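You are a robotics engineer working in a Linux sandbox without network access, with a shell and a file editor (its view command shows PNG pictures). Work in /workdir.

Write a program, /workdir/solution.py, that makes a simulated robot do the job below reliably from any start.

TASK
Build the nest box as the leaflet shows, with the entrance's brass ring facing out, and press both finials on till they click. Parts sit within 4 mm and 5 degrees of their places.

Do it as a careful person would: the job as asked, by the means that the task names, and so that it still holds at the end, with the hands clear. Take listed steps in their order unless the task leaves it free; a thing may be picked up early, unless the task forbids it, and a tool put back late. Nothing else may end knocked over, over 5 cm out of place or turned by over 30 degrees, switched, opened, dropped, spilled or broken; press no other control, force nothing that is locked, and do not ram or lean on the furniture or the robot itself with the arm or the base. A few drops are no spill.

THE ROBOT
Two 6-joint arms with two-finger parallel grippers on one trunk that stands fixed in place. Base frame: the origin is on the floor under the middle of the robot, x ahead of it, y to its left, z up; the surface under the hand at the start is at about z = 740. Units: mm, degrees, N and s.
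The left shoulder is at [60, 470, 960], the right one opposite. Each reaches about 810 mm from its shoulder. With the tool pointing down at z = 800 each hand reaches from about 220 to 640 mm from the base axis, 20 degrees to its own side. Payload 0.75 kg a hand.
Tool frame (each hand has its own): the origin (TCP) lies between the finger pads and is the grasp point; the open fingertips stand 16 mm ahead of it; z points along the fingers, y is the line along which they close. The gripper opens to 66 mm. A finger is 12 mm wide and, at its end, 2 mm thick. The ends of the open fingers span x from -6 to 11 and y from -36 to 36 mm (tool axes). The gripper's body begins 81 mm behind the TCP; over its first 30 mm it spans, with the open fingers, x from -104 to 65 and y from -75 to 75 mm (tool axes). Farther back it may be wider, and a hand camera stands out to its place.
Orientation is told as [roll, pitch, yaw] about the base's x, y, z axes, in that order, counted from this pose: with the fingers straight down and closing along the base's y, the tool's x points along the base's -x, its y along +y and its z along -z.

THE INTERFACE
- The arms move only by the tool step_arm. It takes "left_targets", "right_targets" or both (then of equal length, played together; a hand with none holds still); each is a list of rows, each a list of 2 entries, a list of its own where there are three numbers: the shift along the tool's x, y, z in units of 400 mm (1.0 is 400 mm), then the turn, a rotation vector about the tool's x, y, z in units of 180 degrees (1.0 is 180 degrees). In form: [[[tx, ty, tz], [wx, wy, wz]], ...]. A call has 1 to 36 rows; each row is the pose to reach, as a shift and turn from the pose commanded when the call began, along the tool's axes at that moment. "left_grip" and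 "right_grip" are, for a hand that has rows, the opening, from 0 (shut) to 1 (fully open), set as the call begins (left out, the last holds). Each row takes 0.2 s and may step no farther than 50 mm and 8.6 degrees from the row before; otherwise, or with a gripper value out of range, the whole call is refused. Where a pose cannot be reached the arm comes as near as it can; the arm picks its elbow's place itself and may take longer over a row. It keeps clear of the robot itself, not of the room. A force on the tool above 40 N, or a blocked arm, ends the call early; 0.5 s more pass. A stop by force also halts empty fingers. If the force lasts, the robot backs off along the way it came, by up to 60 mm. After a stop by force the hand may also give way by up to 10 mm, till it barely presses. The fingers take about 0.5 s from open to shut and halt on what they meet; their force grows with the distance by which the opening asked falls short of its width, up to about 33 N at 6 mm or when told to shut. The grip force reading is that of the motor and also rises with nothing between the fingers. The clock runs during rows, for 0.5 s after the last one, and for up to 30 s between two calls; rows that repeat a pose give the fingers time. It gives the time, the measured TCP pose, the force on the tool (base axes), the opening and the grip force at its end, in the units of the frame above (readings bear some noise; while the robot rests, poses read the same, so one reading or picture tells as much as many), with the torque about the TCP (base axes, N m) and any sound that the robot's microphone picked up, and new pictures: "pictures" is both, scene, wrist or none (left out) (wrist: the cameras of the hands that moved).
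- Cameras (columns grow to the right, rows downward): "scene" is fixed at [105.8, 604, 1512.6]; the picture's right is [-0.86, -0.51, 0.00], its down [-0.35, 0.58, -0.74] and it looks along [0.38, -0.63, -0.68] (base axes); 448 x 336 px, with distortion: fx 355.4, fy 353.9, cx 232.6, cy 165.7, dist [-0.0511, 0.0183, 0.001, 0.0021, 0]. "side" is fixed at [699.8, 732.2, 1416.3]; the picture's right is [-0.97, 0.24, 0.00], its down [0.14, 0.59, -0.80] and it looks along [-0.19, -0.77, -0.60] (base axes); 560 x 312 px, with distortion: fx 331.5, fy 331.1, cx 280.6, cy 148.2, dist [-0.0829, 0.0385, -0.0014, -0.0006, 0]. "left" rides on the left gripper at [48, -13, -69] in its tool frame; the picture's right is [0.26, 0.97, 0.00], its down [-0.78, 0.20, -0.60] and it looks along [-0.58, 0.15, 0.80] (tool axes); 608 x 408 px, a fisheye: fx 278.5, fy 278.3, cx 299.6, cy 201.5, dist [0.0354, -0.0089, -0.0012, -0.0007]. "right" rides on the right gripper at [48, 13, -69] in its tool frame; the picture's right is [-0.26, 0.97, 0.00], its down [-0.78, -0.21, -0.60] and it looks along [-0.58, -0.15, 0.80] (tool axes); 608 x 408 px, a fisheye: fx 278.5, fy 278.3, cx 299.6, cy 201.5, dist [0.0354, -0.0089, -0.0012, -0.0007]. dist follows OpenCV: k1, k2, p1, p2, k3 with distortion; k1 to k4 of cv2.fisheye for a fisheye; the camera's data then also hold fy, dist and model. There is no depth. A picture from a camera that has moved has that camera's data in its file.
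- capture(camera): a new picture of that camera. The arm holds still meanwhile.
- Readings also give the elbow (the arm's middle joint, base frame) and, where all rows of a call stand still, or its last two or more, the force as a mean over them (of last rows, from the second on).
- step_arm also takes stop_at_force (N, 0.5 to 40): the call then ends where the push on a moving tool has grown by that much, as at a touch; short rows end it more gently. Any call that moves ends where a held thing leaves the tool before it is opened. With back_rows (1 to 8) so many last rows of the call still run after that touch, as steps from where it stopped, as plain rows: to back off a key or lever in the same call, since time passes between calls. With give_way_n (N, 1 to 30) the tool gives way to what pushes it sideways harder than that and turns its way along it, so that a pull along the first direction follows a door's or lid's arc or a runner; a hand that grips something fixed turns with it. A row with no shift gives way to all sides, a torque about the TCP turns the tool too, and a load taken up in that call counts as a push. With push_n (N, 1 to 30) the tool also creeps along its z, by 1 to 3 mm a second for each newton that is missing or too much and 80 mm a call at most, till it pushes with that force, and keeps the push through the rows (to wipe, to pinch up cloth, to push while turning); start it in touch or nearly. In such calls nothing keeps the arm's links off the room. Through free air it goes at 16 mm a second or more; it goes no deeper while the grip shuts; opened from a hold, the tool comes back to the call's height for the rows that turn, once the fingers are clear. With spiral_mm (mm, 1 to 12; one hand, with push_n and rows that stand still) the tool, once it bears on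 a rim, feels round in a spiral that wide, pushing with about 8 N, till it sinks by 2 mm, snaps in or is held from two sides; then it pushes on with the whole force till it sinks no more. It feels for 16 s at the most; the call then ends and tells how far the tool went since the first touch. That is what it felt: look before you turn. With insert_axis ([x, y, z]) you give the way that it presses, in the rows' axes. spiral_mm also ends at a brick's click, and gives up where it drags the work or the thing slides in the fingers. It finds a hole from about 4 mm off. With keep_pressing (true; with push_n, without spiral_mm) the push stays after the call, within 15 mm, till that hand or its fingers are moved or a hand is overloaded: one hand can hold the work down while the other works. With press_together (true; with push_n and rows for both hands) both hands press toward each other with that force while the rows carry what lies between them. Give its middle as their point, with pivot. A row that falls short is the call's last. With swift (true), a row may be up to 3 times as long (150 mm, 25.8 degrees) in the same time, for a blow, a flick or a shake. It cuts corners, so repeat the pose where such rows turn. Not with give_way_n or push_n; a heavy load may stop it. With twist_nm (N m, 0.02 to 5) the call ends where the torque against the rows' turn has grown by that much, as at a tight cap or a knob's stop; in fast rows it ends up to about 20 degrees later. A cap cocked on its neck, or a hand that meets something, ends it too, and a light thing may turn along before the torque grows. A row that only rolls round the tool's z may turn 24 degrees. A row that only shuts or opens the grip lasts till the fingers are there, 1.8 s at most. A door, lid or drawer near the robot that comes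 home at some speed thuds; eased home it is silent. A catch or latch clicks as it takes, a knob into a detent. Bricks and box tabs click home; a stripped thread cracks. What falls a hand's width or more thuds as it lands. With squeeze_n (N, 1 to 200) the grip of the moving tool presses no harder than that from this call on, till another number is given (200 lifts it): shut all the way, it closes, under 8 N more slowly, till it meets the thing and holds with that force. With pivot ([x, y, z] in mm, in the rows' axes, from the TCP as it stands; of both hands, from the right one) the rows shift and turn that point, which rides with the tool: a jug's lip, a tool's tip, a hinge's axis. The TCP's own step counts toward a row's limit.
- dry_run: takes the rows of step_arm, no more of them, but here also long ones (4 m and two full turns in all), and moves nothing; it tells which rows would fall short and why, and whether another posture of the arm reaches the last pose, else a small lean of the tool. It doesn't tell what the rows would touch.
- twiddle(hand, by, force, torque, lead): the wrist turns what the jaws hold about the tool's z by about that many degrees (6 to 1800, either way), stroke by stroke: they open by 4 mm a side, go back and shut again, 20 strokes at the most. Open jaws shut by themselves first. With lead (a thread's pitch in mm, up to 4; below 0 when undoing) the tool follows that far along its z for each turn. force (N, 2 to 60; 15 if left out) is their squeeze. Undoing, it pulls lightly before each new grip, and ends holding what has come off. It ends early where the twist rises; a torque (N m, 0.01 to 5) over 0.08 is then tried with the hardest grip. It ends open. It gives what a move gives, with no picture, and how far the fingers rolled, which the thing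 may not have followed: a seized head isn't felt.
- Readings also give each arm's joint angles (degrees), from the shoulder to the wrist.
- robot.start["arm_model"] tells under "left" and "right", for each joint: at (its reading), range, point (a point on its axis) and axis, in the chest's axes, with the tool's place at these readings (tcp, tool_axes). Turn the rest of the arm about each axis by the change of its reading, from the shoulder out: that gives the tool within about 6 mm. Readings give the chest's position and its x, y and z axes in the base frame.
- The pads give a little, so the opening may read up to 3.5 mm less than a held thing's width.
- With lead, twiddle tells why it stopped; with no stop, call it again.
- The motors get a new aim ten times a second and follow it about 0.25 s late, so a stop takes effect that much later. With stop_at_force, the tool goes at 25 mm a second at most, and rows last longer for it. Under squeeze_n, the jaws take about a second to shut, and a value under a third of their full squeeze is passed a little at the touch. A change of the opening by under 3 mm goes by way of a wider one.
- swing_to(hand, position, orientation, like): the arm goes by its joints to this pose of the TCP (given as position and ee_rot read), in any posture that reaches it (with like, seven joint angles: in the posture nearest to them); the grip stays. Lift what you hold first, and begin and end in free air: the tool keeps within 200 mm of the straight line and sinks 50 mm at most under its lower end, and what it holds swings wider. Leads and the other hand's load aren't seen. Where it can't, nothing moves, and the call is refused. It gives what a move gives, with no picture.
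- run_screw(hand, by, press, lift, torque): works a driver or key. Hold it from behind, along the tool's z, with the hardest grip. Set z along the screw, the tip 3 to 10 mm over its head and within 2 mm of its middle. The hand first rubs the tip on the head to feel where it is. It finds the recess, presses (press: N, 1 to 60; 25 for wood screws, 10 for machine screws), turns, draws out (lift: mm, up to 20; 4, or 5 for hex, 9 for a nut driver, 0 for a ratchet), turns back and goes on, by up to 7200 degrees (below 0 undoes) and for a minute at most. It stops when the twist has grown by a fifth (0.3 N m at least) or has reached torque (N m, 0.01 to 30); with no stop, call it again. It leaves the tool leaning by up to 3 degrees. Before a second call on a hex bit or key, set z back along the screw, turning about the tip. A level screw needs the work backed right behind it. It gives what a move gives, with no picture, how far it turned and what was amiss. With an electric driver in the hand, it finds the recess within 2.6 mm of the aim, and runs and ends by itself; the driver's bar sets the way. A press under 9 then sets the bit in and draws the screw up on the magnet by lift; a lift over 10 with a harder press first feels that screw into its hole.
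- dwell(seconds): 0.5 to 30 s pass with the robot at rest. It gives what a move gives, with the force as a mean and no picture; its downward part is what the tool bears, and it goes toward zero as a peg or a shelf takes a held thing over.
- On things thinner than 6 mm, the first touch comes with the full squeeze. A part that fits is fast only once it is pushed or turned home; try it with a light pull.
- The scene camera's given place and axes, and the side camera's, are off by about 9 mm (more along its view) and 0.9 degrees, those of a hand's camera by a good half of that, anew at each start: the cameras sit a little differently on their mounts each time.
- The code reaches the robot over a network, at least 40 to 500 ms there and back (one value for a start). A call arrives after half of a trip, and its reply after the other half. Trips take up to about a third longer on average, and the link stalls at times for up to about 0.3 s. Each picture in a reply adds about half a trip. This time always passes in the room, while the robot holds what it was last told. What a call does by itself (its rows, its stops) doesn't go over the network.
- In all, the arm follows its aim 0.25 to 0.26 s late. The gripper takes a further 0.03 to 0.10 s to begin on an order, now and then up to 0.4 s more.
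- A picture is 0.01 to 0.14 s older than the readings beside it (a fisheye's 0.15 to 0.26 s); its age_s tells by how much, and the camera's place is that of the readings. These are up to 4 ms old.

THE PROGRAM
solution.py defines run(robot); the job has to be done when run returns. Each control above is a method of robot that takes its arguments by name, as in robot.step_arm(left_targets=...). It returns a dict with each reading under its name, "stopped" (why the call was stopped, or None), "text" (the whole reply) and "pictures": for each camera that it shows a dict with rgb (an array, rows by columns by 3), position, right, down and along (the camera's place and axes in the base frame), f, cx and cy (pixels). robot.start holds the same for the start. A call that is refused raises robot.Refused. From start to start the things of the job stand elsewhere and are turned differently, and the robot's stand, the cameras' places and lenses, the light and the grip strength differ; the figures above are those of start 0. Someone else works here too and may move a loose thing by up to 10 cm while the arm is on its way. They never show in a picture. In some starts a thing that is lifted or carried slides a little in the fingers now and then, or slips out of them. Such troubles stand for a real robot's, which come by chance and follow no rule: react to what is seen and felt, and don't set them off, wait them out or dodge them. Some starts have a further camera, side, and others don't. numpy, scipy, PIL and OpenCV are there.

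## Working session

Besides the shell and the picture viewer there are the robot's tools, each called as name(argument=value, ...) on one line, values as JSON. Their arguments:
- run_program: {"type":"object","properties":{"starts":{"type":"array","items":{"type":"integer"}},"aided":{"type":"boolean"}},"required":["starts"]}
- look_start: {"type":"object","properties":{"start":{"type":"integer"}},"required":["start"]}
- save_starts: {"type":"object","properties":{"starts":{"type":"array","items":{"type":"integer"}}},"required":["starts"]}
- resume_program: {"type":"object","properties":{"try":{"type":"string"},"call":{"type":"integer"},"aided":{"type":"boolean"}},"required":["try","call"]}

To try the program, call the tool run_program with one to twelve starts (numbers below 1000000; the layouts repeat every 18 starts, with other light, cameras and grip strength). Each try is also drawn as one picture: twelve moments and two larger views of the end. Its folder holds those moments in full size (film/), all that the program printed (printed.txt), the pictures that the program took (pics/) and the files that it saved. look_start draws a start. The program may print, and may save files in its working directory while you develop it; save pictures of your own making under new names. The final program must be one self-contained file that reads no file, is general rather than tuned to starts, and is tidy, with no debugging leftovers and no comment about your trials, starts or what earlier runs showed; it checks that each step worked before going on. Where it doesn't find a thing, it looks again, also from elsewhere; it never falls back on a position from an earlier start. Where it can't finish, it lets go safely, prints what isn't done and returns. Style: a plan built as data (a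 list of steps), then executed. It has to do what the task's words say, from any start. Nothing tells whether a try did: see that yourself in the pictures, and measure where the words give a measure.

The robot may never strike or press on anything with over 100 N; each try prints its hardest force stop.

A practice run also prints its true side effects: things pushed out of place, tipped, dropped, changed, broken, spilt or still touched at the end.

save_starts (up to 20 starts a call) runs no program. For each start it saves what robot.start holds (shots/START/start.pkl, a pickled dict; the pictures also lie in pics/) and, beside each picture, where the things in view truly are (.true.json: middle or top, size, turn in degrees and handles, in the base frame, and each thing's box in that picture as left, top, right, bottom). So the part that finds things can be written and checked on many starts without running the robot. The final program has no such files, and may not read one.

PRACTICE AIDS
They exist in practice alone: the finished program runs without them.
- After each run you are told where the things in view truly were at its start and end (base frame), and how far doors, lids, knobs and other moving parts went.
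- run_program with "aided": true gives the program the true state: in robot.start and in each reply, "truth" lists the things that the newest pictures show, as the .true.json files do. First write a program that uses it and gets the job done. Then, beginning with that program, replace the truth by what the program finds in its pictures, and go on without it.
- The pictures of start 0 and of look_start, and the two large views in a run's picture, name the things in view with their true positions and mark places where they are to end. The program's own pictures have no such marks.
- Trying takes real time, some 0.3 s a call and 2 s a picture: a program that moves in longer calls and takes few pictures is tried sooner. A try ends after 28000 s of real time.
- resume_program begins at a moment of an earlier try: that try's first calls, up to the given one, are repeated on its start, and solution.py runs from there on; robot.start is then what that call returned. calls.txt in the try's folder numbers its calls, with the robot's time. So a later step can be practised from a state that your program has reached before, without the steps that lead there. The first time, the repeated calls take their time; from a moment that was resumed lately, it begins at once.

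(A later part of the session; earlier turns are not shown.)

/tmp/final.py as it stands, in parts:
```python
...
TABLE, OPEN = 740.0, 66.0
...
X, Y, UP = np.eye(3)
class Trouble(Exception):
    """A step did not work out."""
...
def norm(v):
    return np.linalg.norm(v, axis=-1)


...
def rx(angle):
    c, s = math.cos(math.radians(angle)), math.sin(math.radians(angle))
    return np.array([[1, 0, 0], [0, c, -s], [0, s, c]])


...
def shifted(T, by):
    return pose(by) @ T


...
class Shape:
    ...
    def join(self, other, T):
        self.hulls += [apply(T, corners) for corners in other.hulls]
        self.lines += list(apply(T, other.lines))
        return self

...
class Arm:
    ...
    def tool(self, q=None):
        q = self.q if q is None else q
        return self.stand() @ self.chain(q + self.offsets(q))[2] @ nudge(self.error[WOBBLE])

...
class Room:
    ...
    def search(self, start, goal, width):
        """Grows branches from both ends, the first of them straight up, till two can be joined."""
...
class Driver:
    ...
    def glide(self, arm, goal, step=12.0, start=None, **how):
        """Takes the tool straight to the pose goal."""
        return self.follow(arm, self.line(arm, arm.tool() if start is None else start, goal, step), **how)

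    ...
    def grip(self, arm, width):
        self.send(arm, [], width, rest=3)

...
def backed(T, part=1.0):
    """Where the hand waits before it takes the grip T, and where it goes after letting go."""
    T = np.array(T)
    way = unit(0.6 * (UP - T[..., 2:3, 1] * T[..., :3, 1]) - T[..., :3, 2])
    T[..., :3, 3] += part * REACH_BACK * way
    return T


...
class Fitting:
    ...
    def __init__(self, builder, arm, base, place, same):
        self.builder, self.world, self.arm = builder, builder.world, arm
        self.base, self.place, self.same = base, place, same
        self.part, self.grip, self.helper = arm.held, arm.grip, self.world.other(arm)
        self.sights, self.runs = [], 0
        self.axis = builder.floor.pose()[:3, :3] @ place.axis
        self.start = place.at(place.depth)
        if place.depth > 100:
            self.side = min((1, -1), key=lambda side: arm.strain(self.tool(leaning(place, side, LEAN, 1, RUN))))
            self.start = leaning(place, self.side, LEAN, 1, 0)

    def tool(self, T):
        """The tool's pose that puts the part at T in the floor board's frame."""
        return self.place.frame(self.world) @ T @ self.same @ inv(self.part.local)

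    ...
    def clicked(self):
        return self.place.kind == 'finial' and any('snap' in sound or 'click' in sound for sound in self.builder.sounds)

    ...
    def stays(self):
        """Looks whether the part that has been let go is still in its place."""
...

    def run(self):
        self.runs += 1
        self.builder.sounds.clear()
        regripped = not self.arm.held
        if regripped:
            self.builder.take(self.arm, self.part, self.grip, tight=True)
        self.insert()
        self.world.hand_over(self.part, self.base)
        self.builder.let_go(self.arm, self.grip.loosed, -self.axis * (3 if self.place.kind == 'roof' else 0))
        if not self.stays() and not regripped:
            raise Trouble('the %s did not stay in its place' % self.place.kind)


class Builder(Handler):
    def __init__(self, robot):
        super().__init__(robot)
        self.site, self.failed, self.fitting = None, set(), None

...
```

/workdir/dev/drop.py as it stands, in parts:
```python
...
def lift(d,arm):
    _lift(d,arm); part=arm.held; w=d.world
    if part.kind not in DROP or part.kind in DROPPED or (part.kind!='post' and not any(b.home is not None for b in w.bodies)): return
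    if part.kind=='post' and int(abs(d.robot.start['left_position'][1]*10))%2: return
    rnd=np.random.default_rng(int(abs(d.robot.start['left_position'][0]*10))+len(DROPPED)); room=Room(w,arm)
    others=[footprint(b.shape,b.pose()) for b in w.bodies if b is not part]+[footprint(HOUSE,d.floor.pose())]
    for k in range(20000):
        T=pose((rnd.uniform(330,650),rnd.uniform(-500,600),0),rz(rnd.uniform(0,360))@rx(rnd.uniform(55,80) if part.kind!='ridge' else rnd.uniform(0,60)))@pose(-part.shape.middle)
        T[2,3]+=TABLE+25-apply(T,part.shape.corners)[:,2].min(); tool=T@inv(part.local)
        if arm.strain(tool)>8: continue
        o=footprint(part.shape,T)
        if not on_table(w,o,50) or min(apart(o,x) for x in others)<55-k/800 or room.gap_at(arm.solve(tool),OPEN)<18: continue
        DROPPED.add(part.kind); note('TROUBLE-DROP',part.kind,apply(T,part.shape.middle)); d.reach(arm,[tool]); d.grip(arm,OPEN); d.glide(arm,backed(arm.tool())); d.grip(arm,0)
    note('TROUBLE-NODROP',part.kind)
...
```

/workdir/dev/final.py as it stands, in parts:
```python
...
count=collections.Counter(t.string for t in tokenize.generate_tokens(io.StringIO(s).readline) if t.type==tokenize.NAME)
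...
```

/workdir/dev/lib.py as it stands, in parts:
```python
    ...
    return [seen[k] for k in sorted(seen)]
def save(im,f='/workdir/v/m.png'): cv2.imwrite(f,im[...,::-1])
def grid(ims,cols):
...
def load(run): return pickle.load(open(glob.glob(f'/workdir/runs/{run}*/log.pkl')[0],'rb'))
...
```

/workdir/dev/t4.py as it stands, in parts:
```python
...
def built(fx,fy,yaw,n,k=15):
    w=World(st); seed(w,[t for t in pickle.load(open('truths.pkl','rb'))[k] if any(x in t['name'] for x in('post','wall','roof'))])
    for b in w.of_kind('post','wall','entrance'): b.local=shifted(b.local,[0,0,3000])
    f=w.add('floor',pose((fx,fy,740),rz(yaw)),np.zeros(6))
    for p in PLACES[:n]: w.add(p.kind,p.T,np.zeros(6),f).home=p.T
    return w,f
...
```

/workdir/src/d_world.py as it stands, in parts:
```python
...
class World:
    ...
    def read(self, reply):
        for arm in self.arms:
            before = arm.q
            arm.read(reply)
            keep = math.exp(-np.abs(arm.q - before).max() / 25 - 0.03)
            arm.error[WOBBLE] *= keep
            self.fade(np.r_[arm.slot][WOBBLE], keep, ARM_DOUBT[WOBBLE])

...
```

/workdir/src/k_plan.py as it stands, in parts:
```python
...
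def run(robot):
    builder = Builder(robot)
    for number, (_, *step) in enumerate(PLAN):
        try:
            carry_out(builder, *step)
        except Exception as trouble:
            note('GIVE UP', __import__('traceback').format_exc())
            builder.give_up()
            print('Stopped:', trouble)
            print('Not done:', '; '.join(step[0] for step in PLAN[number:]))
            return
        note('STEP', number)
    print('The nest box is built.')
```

View /workdir/runs/022_start108/film.png

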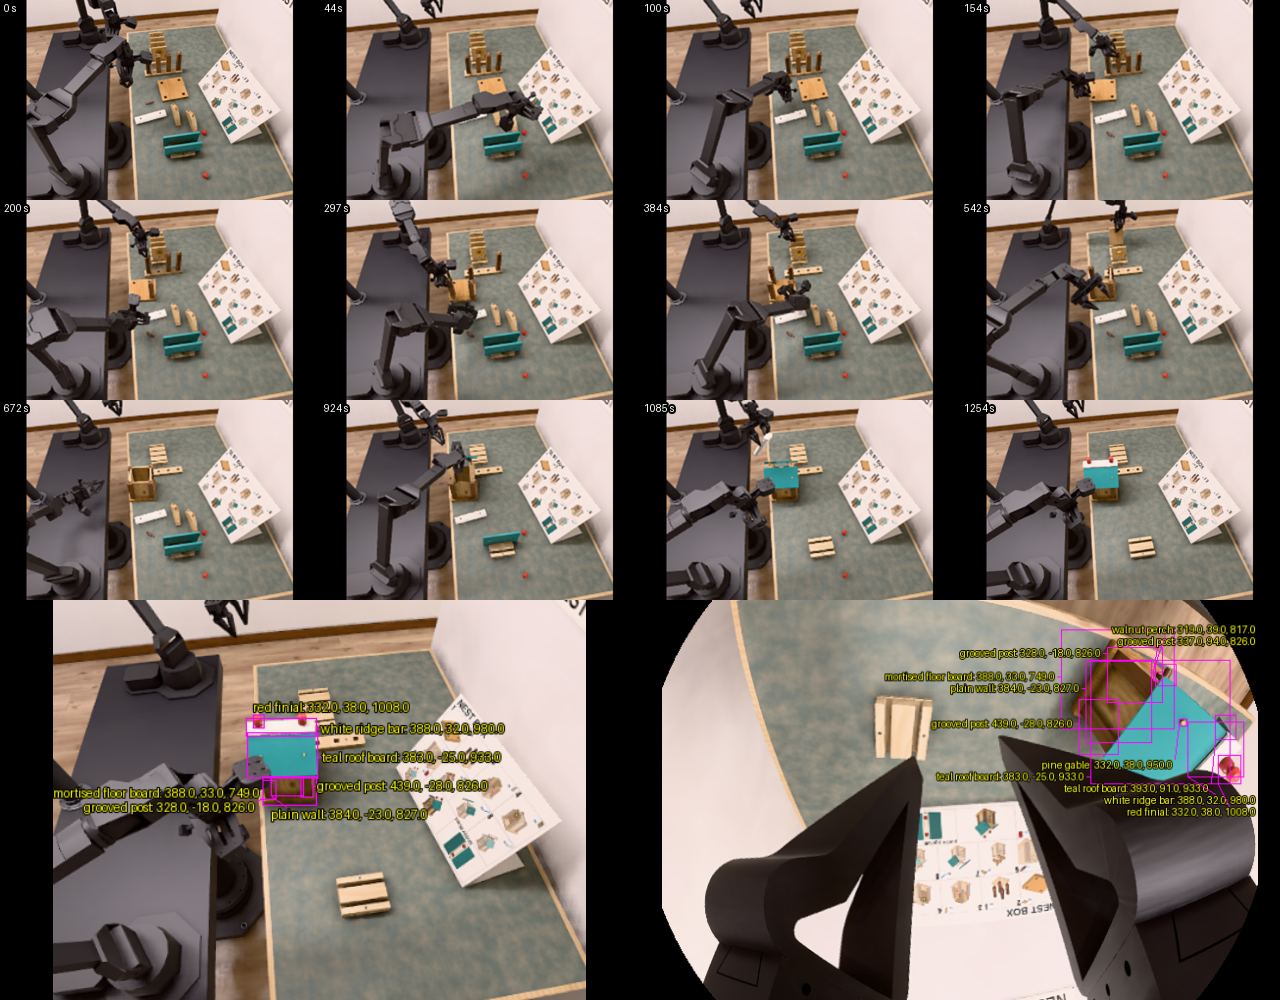

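```bash
cd /workdir; cat > dev/meas.py <<'E'
# end poses as reported (x y z yaw): floor, 4 posts, entrance, 3 walls, perch, 2 gables, 2 roofs, ridge, finial
import numpy as np,sys
def rz(a): c,s=np.cos(np.radians(a)),np.sin(np.radians(a)); return np.array([[c,-s],[s,c]])
def wrap(a,p): return (a+p/2)%p-p/2
for line in sys.stdin:
    k,rest=line.split(':'); R=np.array([[float(v) for v in e.split()] for e in rest.split(';')]); f=R[0]; y0=wrap(f[3],90)
    L=np.c_[(R[:,:2]-f[:2])@rz(y0),R[:,2],R[:,3]-y0]; d=[];a=[]
    def add(r,p,yaw,per): d.append(np.linalg.norm(r[:3]-p)); a.append(abs(wrap(r[3]-yaw,per)) if per else 0)
    for r in L[1:5]: s=np.sign(r[:2]); add(r,[*56*s,826],np.degrees(np.arctan2(s[1],s[0]))+135,360)
    add(L[5],[-56,0,827.5],-90,360)
    for r in L[6:9]: s=np.round(r[:2]/56); add(r,[*56*s,827.5],90*abs(s[0]),180)
    add(L[9],[-69,0,818],-90,360)
    for r in L[10:12]: add(r,[56*np.sign(r[0]),0,949.5],90,180)
    for r in L[12:14]: add(r,[0,57.4*np.sign(r[1]),933.6],90,180)
    add(L[14],[0,0,980],0,180); add(L[15],[56*np.sign(L[15,0]),0,1007.5],0,0)
    print(k,'worst mm %.1f (#%d) worst deg %.0f (#%d)'%(max(d),np.argmax(d)+1,max(a),np.argmax(a)+1),'listed finial:','front' if L[15,0]<0 else 'back')
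E
python dev/meas.py <<'E'
108:388 33 749 -95;449 84 826 175;439 -28 826 85;328 -18 826 -5;337 94 826 -95;333 38 827 -95;384 -23 827 -5;444 28 827 -95;393 89 827 175;319 39 817 -94;444 28 950 -95;332 38 950 -95;383 -25 933 85;393 91 933 85;388 32 980 -5;332 38 1008 0
109:427 46 749 -93;480 -12 826 87;485 100 826 178;368 -7 826 -3;374 105 826 -93;371 49 827 -93;482 43 827 87;425 -10 827 177;430 102 827 -3;358 50 817 -91;482 43 949 87;371 49 950 87;424 -12 933 87;430 104 933 87;427 46 980 177;482 43 1008 0
110:387 46 749 -94;439 -14 826 86;447 98 826 176;327 -5 826 -4;335 106 826 -94;331 51 827 -94;391 102 827 -5;443 43 827 86;383 -10 827 175;315 52 817 -93;443 42 950 -94;331 51 949 -94;382 -11 933 86;391 104 933 86;387 46 980 -4;331 51 1008 0
111:376 54 749 -5;427 -7 826 85;436 105 826 175;315 3 826 -5;325 115 826 -95;320 60 827 -95;371 -2 827 175;432 49 827 85;381 110 827 -5;307 61 817 -94;431 50 949 -95;319 59 949 -95;380 112 933 85;370 -3 933 85;376 55 980 -5;431 50 1008 0
112:430 53 749 177;488 107 826 177;483 -6 826 87;371 0 826 -3;376 112 826 -93;374 56 827 -93;427 -3 827 -3;485 51 827 -93;432 109 827 -3;360 57 817 -91;485 50 949 -93;374 56 949 87;427 -5 933 87;432 111 933 87;430 53 980 177;374 56 1008 0
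113:372 50 749 -6;422 -11 826 85;433 100 826 174;310 0 826 -6;321 112 826 -96;316 56 827 -96;377 106 827 -6;427 45 827 84;366 -6 827 175;303 57 817 -95;427 45 950 -96;315 56 950 84;377 108 933 84;365 -7 933 84;371 51 980 -6;427 45 1008 0
114:366 50 749 85;417 -11 826 85;427 101 826 175;306 -2 826 -5;315 110 826 -95;311 55 827 -95;371 106 827 175;422 46 827 85;362 -6 827 175;297 56 817 -93;310 54 950 -94;422 45 950 -94;362 -8 933 85;371 107 933 85;366 49 980 175;310 54 1008 0
115:382 44 749 -94;434 -16 826 86;442 96 826 176;322 -8 826 -4;330 104 826 -94;326 47 827 -94;386 99 827 -4;438 39 827 86;378 -12 827 176;311 48 817 -93;438 39 949 -94;326 48 950 -94;378 -14 933 86;386 101 933 86;382 44 980 176;438 39 1008 0
116:384 45 749 -5;435 -16 826 85;445 96 826 175;323 -5 826 -5;334 106 826 -95;329 50 827 -95;440 40 827 -95;389 101 827 -6;379 -11 827 174;315 52 817 -94;440 40 950 85;329 51 950 -95;379 -12 933 85;390 103 933 85;385 45 980 -6;440 40 1008 0
117:387 -14 749 86;439 -75 826 86;447 38 826 176;327 -66 826 -4;335 46 826 -94;331 -10 827 -94;383 -70 827 176;443 -18 827 -94;391 42 827 -5;318 -9 817 -93;443 -18 949 -95;331 -10 950 -94;383 -72 933 86;392 44 933 86;387 -14 980 176;443 -18 1008 0
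118:365 39 749 175;416 -21 826 85;426 91 826 176;305 -12 826 -5;314 100 826 -95;310 44 827 -95;370 95 827 175;421 35 827 85;360 -17 828 175;296 45 817 -93;309 44 950 85;421 35 950 -95;361 -18 933 85;370 97 933 85;365 39 980 175;421 35 1008 0
119:370 50 749 86;422 -10 826 86;430 102 826 176;310 -2 826 -4;318 110 826 -94;315 54 827 -94;374 106 827 176;426 46 827 86;366 -6 827 176;301 55 817 -93;426 46 950 -94;314 54 949 86;366 -8 933 86;374 108 933 86;370 50 980 -4;426 46 1008 0
E
ls runs/022_start108/pics | tail -4
python - <<'E'
import glob,cv2,numpy as np
T=[]
for d in sorted(glob.glob('/workdir/runs/022_*')):
    im=cv2.imread(sorted(glob.glob(d+'/film/*.png'))[-1]); b,g,r=np.moveaxis(im.astype(int),-1,0)
    m=(g-r>50)&(b-r>50); y,x=np.median(np.nonzero(m),1).astype(int); h=im.shape[0]//8
    c=cv2.resize(np.pad(im,((h,h),(h,h),(0,0)))[y:y+2*h,x:x+2*h],(300,300),interpolation=cv2.INTER_CUBIC); cv2.putText(c,d[-3:],(4,18),0,.6,(0,255,255),2); T.append(c)
cv2.imwrite('/workdir/v/m.png',np.vstack([np.hstack(T[i:i+4]) for i in (0,4,8)])); print(im.shape)
E
echo; for r in 020_start71 020_start75; do awk '/FIT finial/{f=1} f' runs/$r/notes.txt | grep "push\|heard\|seated\|DONE" | cut -c1-130; done
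```

```text
108 worst mm 1.0 (#6) worst deg 1 (#9) listed finial: front
109 worst mm 1.3 (#2) worst deg 2 (#9) listed finial: back
110 worst mm 3.5 (#9) worst deg 1 (#6) listed finial: front
111 worst mm 1.4 (#9) worst deg 1 (#9) listed finial: back
112 worst mm 1.5 (#9) worst deg 2 (#9) listed finial: front
113 worst mm 1.5 (#12) worst deg 1 (#1) listed finial: back
114 worst mm 1.4 (#12) worst deg 2 (#9) listed finial: front
115 worst mm 2.5 (#9) worst deg 1 (#9) listed finial: back
116 worst mm 1.5 (#11) worst deg 1 (#7) listed finial: back
117 worst mm 1.4 (#13) worst deg 1 (#8) listed finial: back
118 worst mm 1.2 (#12) worst deg 2 (#9) listed finial: back
119 worst mm 1.0 (#9) worst deg 1 (#9) listed finial: back
552_left.json
552_left.png
555_right.json
555_right.png
(400, 640, 3)

446   ! None {'heard': 'snap'}
446   push 6 [ 0.   0.1  0.2 -0.1 -0.2  0.2] [-1.9 -2.5 10. ] 19.9
448   seated [-0.5 -0.9  0.9 -3.   1.2  0.8] True True
451 DONE 0.8 146 0.63 -0.03 [ 0.2  0.6  0.  -0.1 -0.7  0.8]
467   ! None {'heard': 'snap'}
469   seated [ 0.1  1.3  0.1  0.6 -0.   0.2] True True
472 DONE 0.86 135 0.48 0.14 [ 0.4  0.3 -0.1  0.2 -0.1 -0.1]
545   ! None {'heard': 'snap'}
545   push 6 [-0.1 -0.1  0.7 -0.2  0.   0.1] [ 2.  -1.3 13.2] 20.0
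547   seated [ 0.   0.4  0.2  0.4 -0.9  0.1] True True
550 DONE 0.5 108 0.24 -0.38 [ 0.2 -0.2  0.4  0.4 -0.9  0. ]
565   ! None {'heard': 'snap'}
568   seated [ 0.1 -0.4  0.9 -4.   1.4  0.1] True True
571 DONE 0.84 138 0.45 -0.65 [-0.1 -0.4  0.7  0.1  0.2  0.4]
```

View /workdir/v/m.png

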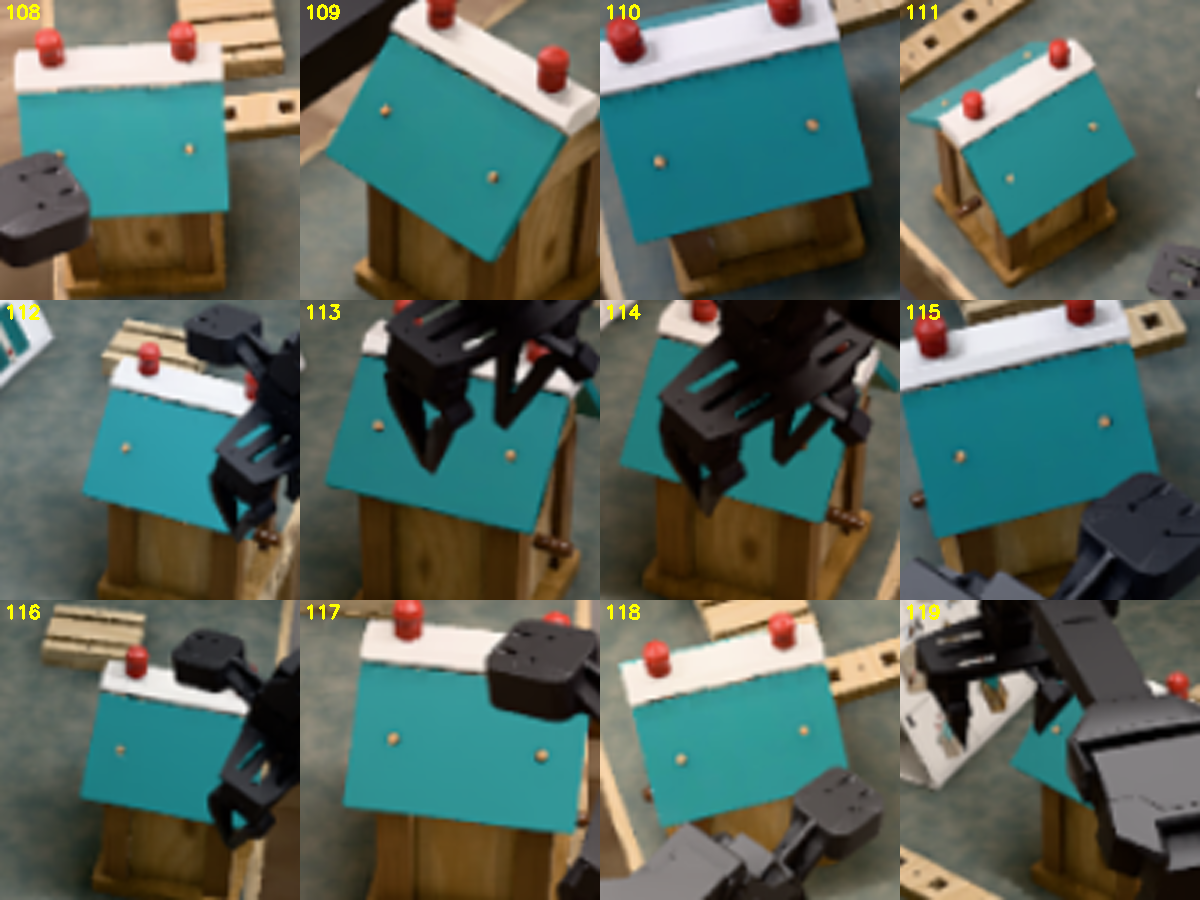

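```bash
cd /workdir; for r in runs/020_start*; do echo $r; awk '/FIT perch/{f=1} /STEP 10/{f=0} f' $r/notes.txt | grep " in \|push\|seated\|DONE\|TROUBLE" | cut -c1-120; done | head -90
```

```text
runs/020_start45
310   in -1.0 [ 0.1 -0.1  0.  -0.2  0.1  0. ] [-9.2 20.7  1.6]
311   push 2.5 [ 3.4 -0.2  1.  -0.5 -0.3 -0. ] [  1.1 -10.1  -0.4] 11.7
313   seated [ 1.6  0.2  0.8 -0.6 -2.   0.2] True True
316 DONE 0.98 62 0.15 -0.7 [-0.7 -0.  -0.5 -0.7 -1.3  0.4]
runs/020_start71
266   in -1.0 [-0.4 -0.3  2.7  0.1  0.1  0.1] [ -6.3 -21.6   2.7]
267   push 2.5 [1.7 0.1 3.4 0.2 0.1 0.1] [-4.1 -3.9 -2.8] 11.7
269   seated [ 0.9  0.1  4.2  0.2  0.  -0.1] True True
272 DONE 0.84 48 3.58 0.17 [ 0.2 -0.5  3.5  0.2 -0.2  0.6]
runs/020_start72
278   push 2.5 [ 2.9 -3.   2.3 -0.  -0.5 -0.2] [-4.3 -1.1 -2. ] 12.1
280   seated [ 0.8 -2.5  2.8  0.  -0.9 -0.2] True True
283 DONE 0.7 55 2.24 -0.39 [-0.4 -0.8  1.9  0.1 -1.1  0.9]
runs/020_start73
302   in -1.0 [-2.2  3.4  1.3  0.3  0.1  0.2] [ -6.  -23.9   3.3]
303   push 2.5 [-1.5  3.1  1.6  0.3  0.1  0.1] [-3.7 -2.9 -2.2] 11.9
305   seated [-2.3  1.4  0.9  0.4 -0.5  0. ] True True
308 DONE 0.89 64 1.77 -3.25 [-3.2  0.1  1.2  0.3 -1.9  0.1]
309 DONE 0.82 37 1.32 -2.19 [-2.2  0.   0.6  0.2 -2.7  0.1]
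runs/020_start75
344 TROUBLE no free way for the left arm
344 TROUBLE no free way for the left arm
370   in -1.0 [-0.4  0.6  0.2 -0.1 -0.  -0.1] [-7.9 14.4  1.4]
371   push 2.5 [ 3.1 -0.   1.3 -0.5 -0.4 -0. ] [ 0.8 -8.5 -0.2] 12.0
373   seated [ 0.3  1.   1.1 -0.4 -1.5 -0.2] True True
376 DONE 0.74 43 1.13 0.33 [ 0.3  0.1  0.7 -0.4 -1.3  0.4]
runs/020_start76
268   in -1.0 [ 0.1 -1.4  0.5  0.   0.3 -0.1] [-9.  13.7  2.6]
269   push 2.5 [ 2.6 -1.4  0.6 -0.3  0.2 -0.4] [-7.4  5.  -2.2] 11.6
271   seated [ 1.5 -0.7  0.4 -0.4  0.2 -0.6] True True
274 DONE 0.96 64 0.44 -0.63 [-0.6  0.3 -0.5 -0.4 -1.   0.5]
runs/020_start77
359 TROUBLE no free way for the left arm
359 TROUBLE no free way for the left arm
386   in -1.0 [ 0.9  0.3  0.3  0.1  0.  -0.1] [-7.4 14.4  0.7]
387   push 2.5 [ 3.1  0.8  1.1  0.2 -0.3 -0.4] [-5.7  5.  -1.8] 11.8
389   seated [ 0.7  1.   1.4  0.2 -0.7 -0.1] True True
392 DONE 0.89 45 6.09 -0.66 [-0.7  1.3 -6.2  0.2 -0.7 -0.2]
393 DONE 0.89 37 2.26 -0.8 [-0.8  1.9 -1.7  0.1 -1.9 -0. ]
runs/020_start78
310   in -1.0 [-0.3  0.5  0.4 -0.1  0.3  0.3] [-6.8 14.   3.2]
311   push 2.5 [ 1.9  0.7  1.  -0.2 -0.   0.5] [ 0.6 -7.3 -1.9] 11.7
313   seated [ 0.9  0.8  1.2 -0.2  1.1  0.5] True True
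316 DONE 0.83 40 1.35 0.28 [ 0.3  0.7  1.4 -0.1  1.3  0.5]
runs/020_start79
330   in -1.0 [-3.6  1.6  0.3  0.3  0.1  0.5] [ -9.8 -25.2   1.7]
331   push 2.5 [-2.1  2.2  0.   0.4  0.   0.4] [ 1.5 19.9  1.9] 11.8
332   push 7 [13.4 -2.5 -0.1  0.5 -0.6 -0.4] [ 2.1 19.3 -0.2] 11.8
335   seated [-6.3 -0.1 -0.3  0.3 -2.3 -1.1] True False
343   in -1.0 [-0.2 -0.5  0.4 -0.1 -0.1  0.2] [ -9.1 -24.8   0.5]
344   push 2.5 [ 2.  -0.2  1.3  0.1 -0.   0. ] [ 1.6 17.3  0.8] 11.8
346   seated [-0.2  0.6  0.9  0.2 -0.  -0.3] True True
349 DONE 0.89 76 0.29 -1.36 [-1.4  0.5  0.   0.5 -0.1 -0.6]
runs/020_start80
308   in -1.0 [-0.6  0.2  0.8  0.2  0.3  0.1] [-11.  -28.1   0.3]
309   push 2.5 [ 1.6 -0.1  1.1  0.3  0.3 -0.1] [ -9.3 -15.6  -3.4] 11.9
311   seated [ 0.6 -0.2  0.6  0.4  1.9 -0.2] True True
314 DONE 0.82 57 0.28 -0.07 [-0.1 -0.   0.8  0.4  2.  -0.5]
runs/020_start82
296   in -1.0 [-3.6 -0.2 -0.1 -0.1  0.4  0.1] [ -8.6 -21.7   1.9]
297   push 2.5 [-2.1 -0.4 -0.1 -0.1  0.5  0.1] [-1.7  7.2 -0.1] 12.1
298   push 7 [13.3 -3.7  1.1  0.3 -0.2 -0.7] [ 0.2 10.5 -0.1] 12.1
301   seated [-7.5  0.6  1.2  0.4 -0.8 -2.1] True False
309   in -1.0 [-1.8  0.8  0.9  0.   0.3 -0. ] [ -8.6 -20.3   2.5]
310   push 2.5 [0.1 1.  1.  0.  0.1 0.1] [ 2.2 18.1  0.7] 12.1
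312   seated [-0.4  0.4  0.5 -0.1 -1.8 -0.4] True True
315 DONE 0.96 63 0.64 -0.7 [-0.7 -0.4 -0.  -0.2 -1.6 -0.1]
runs/020_start83
326   in -1.0 [1.  2.1 2.3 0.3 0.2 0.4] [ -6.  -23.5   2.4]
327   push 2.5 [3.5 2.5 3.5 0.4 0.1 0.4] [ -7.1 -17.3  -3.6] 12.0
329   seated [ 1.6  2.   3.8  0.5 -0.6  0.2] True True
332 DONE 0.9 66 0.68 -1.69 [-1.7 -0.5  0.4  0.3  0.2 -0.3]
```

```bash
cd /workdir/dev; cat > t41.py <<'E'
from lib import *
import re
for run in sys.argv[1:]:
    L=load(run); notes=open(f'/workdir/runs/{run}/notes.txt').read()
    if 'FIT perch' not in notes: continue
    seg=notes[notes.index('FIT perch'):]; seg=seg[:seg.index('STEP 10')] if 'STEP 10' in seg else seg
    ev=[(int(l.split()[0]),l) for l in seg.split('\n')[1:] if re.search('seated|DONE|hover',l)]
    out=[]
    for n,l in ev[[i for i,e in enumerate(ev) if 'hover' not in e[1]][0]:]:
        if 'hover' in l: continue
        for k in range(n,n-3,-1):
            t=L[k][2].get('truth') or []
            p=[x for x in t if 'perch' in x['name']]; e=[x for x in t if 'entrance' in x['name']]
            if p and e: break
        else: continue
        a=np.radians(e[0]['yaw']); d=np.array(p[0]['centre'])-e[0]['centre']; outw=d[0]*np.sin(a)-d[1]*np.cos(a)
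        est=float(re.search(r'\[\s*(\S+)',l).group(1))
        out.append('%s est %.1f true %.1f'%(l.split()[1],est,13-outw))
    print(run[4:],' | '.join(out))
E
python t41.py $(cd ../runs; ls -d 019_* 020_* 021_* 2>/dev/null) 2>&1 | cut -c1-200
```

```text
start50 seated est -0.6 true -0.0 | DONE est -1.8 true -0.1
start60 seated est 0.5 true -1.0 | DONE est -0.4 true -0.0
start61 seated est 0.7 true -0.0 | DONE est -1.0 true -0.0
start62 seated est 1.1 true -0.1 | DONE est 0.9 true -0.1
start63 seated est 0.3 true -0.0 | DONE est -1.4 true -0.0
start65 seated est -0.0 true -1.0 | DONE est -1.7 true -0.0
start66 seated est -1.1 true -1.0 | DONE est -1.5 true -2.1
start69 seated est 0.9 true -0.0 | DONE est -0.8 true -1.0
start45 seated est 1.6 true -1.0 | DONE est -0.7 true -0.0
start71 seated est 0.9 true -1.0 | DONE est 0.2 true -1.0
start72 seated est 0.8 true -0.0 | DONE est -0.4 true -1.0
start73 seated est -2.3 true -1.1 | DONE est -3.2 true -0.1 | DONE est -2.2 true -0.1
start75 seated est 0.3 true -1.0 | DONE est 0.3 true -0.1
start76 seated est 1.5 true -1.0 | DONE est -0.6 true -0.0
start77 seated est 0.7 true -1.0 | DONE est -0.7 true -0.0 | DONE est -0.8 true -0.0
start78 seated est 0.9 true -0.0 | DONE est 0.3 true -0.0
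start79 seated est -6.3 true -6.1 | seated est -0.2 true -0.0 | DONE est -1.4 true -1.0
start80 seated est 0.6 true -1.0 | DONE est -0.1 true -0.1
start82 seated est -7.5 true -5.1 | seated est -0.4 true 0.0 | DONE est -0.7 true -0.0
start83 seated est 1.6 true -0.0 | DONE est -1.7 true -0.0
start81 seated est 2.4 true -1.0 | DONE est -0.7 true -0.0
start86 seated est -1.3 true -1.0 | DONE est -1.5 true -0.0
start88 seated est 1.8 true -0.1 | DONE est -1.4 true -0.0
start89 seated est 0.1 true -0.0 | DONE est 0.6 true -0.1
```

```bash
cd /workdir/dev; cat > t42.py <<'E'
from lib import *
for run in sys.argv[1:]:
    L=load(run); notes=open(f'/workdir/runs/{run}/notes.txt').read()
    if 'STEP 10' not in notes: continue
    n0=int([l for l in notes.split('\n') if l.endswith('STEP 10')][0].split()[0]); seq=[]
    for k in range(n0-1,len(L)):
        t=L[k][2].get('truth') or []
        p=[x for x in t if 'perch' in x['name']]; e=[x for x in t if 'entrance' in x['name']]
        if p and e:
            a=np.radians(e[0]['yaw']); d=np.array(p[0]['centre'])-e[0]['centre']; v=round(13-(d[0]*np.sin(a)-d[1]*np.cos(a)))
            if not seq or seq[-1][1]!=v: seq.append((k-n0,v))
    print(run[4:],len(L)-n0,' '.join('%d:%d'%s for s in seq))
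E
python t42.py $(cd ../runs; ls -d 019_* 020_* 021_* 2>/dev/null) 2>&1 | cut -c1-200
```

```text
start50 178 -1:0 66:-1 69:0 97:-1
start60 219 -1:0 23:-1 24:0 55:-1 57:0 162:-1 166:0
start61 239 -1:0 37:-1 38:0 97:-1 184:0 188:-1 207:0 210:-1 230:0 233:-1
start62 230 -1:0 36:-1 37:0 76:-1
start63 193 -1:0
start65 198 -1:0 78:-1 79:0 110:-1 112:0
start66 229 -1:-2 33:-1 34:-2 134:-1 135:-2
start69 224 -1:-1
start45 183 -1:0
start71 203 -1:-1 54:0 59:-1 81:0 83:-1 172:0 173:-1
start72 203 -1:-1 54:0 55:-1 197:0 198:-1
start73 214 -1:0 94:-1 95:0 96:-1
start75 198 -1:0
start76 228 -1:0 72:-1 73:0 82:-1 174:0 175:-1 200:0 202:-1
start77 202 -1:0 15:-1 17:0 20:-1 21:0 57:-1 62:0 64:-1 65:0 67:-1 89:0 90:-1 171:0 172:-1 194:0 195:-1
start78 230 -1:0 38:-1 39:0 40:-1 98:0 101:-1 109:0 116:-1 143:0 176:-1 180:0
start79 201 -1:-1
start80 228 -1:0 78:-1 80:0 138:-1 139:0
start82 185 -1:0 39:-1 40:0 64:-1 65:0 93:-1
start83 200 -1:0 80:-1
start81 231 -1:0
start86 203 -1:0 177:-1 196:0
start88 186 -1:0 91:-1 116:0 118:-1
start89 62 -1:0
```

```bash
cd /workdir; python - <<'E'
def sub(p,a,b):
    s=open(p).read(); assert s.count(a)==1,(p,a,s.count(a)); open(p,'w').write(s.replace(a,b))
p='src/j_skills.py'
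sub(p,"""        self.sights, self.runs = [], 0
""","""        self.sights, self.runs = [], 0
        builder.sounds.clear()
""")
sub(p,"""    def run(self):
        self.runs += 1
        self.builder.sounds.clear()
""","""    def fault(self):
        \"\"\"What is amiss with the part that has been let go, or None.\"\"\"
        if not self.stays():
            return 'the %s was not seen to stay in its place' % self.place.kind
        if self.place.kind == 'finial' and not self.clicked():
            return 'a finial was not heard to click'
        return None

    def run(self):
        \"\"\"Fits the part and lets go. A fault calls for a new grip; one that outlasts it is kept for the report.\"\"\"
        self.runs += 1
""")
sub(p,"""        if not self.stays() and not regripped:
            raise Trouble('the %s did not stay in its place' % self.place.kind)
""","""        fault = self.fault()
        if fault and not regripped:
            raise Trouble(fault)
        if fault:
            self.builder.doubts.append(fault)
""")
sub(p,"self.site, self.failed, self.fitting = None, set(), None","self.site, self.failed, self.fitting, self.doubts = None, set(), None, []")
sub('src/k_plan.py',"""    print('The nest box is built.')""","""    if builder.doubts:
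        print('All parts are on, but:', '; '.join(builder.doubts))
    else:
        print('The nest box is built, and both finials have clicked.')""")
p='dev/drop.py'
sub(p,"    if part.kind=='post' and int(abs(d.robot.start['left_position'][1]*10))%2: return\n","    if any('floor' in t['name'] and tuple(round(v) for v in t['centre'][:2]) in ((558,55),(534,71)) for t in d.robot.start['truth']): return\n    small=part.kind in('finial','perch')\n")
sub(p,"rnd.uniform(330,650),rnd.uniform(-500,600)","rnd.uniform(330,570),rnd.uniform(-450,500)")
sub(p,"rx(rnd.uniform(55,80) if part.kind!='ridge' else rnd.uniform(0,60))","rx(rnd.uniform(20,60) if small else rnd.uniform(55,80) if part.kind!='ridge' else rnd.uniform(0,60))")
sub(p,"TABLE+25-","TABLE+(45 if small else 25)-")
sub(p,"d.grip(arm,OPEN); d.glide(arm,backed(arm.tool())); d.grip(arm,0)","held=arm.held; arm.held=None; d.grip(arm,OPEN); d.glide(arm,shifted(arm.tool(),UP*50)); arm.held=held; d.grip(arm,0)")
E
cat dev/sum.sh; dev/mk.sh drop.py; python dev/final.py /tmp/final.py
```

```text
#!/bin/bash
# one line per run: taps per part, and anything odd
for d in /workdir/runs/$1*; do echo -n "== $(basename $d): "; awk '/ FIT /{printf " %s%s%.0f",substr($3,1,2),toupper(substr($5,1,1)),$4} / PASS /{printf " H%.0f+%.0f",$4,$5} / MOVE /{printf " M-%s",substr($3,1,2)} / DRAG /{printf " D"} /  tap /{printf "%s",($NF=="IN")?"":"."} /  seated .*False/{printf "?"} / DONE /{if($3<0.5||$5>3||$6<-2)printf "[%s %s %s %s]",$1,$3,$5,$6} /snap/{printf "*";next} /RELOCATED/{printf " <%s reloc %s>",$1,$3} /TROUBLE|Error|Trouble|  ! /{printf " <%s>",substr($0,1,90)} /KEPT last/{printf " | call %s t %s\n",$1,$5}' $d/notes.txt; done
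used once: ['__len__']
unused in firm {'arm'}
unused in anyhow {'arm', 'grip'}
unused in frame {'world'}
undefined: set()
2531 lines
```

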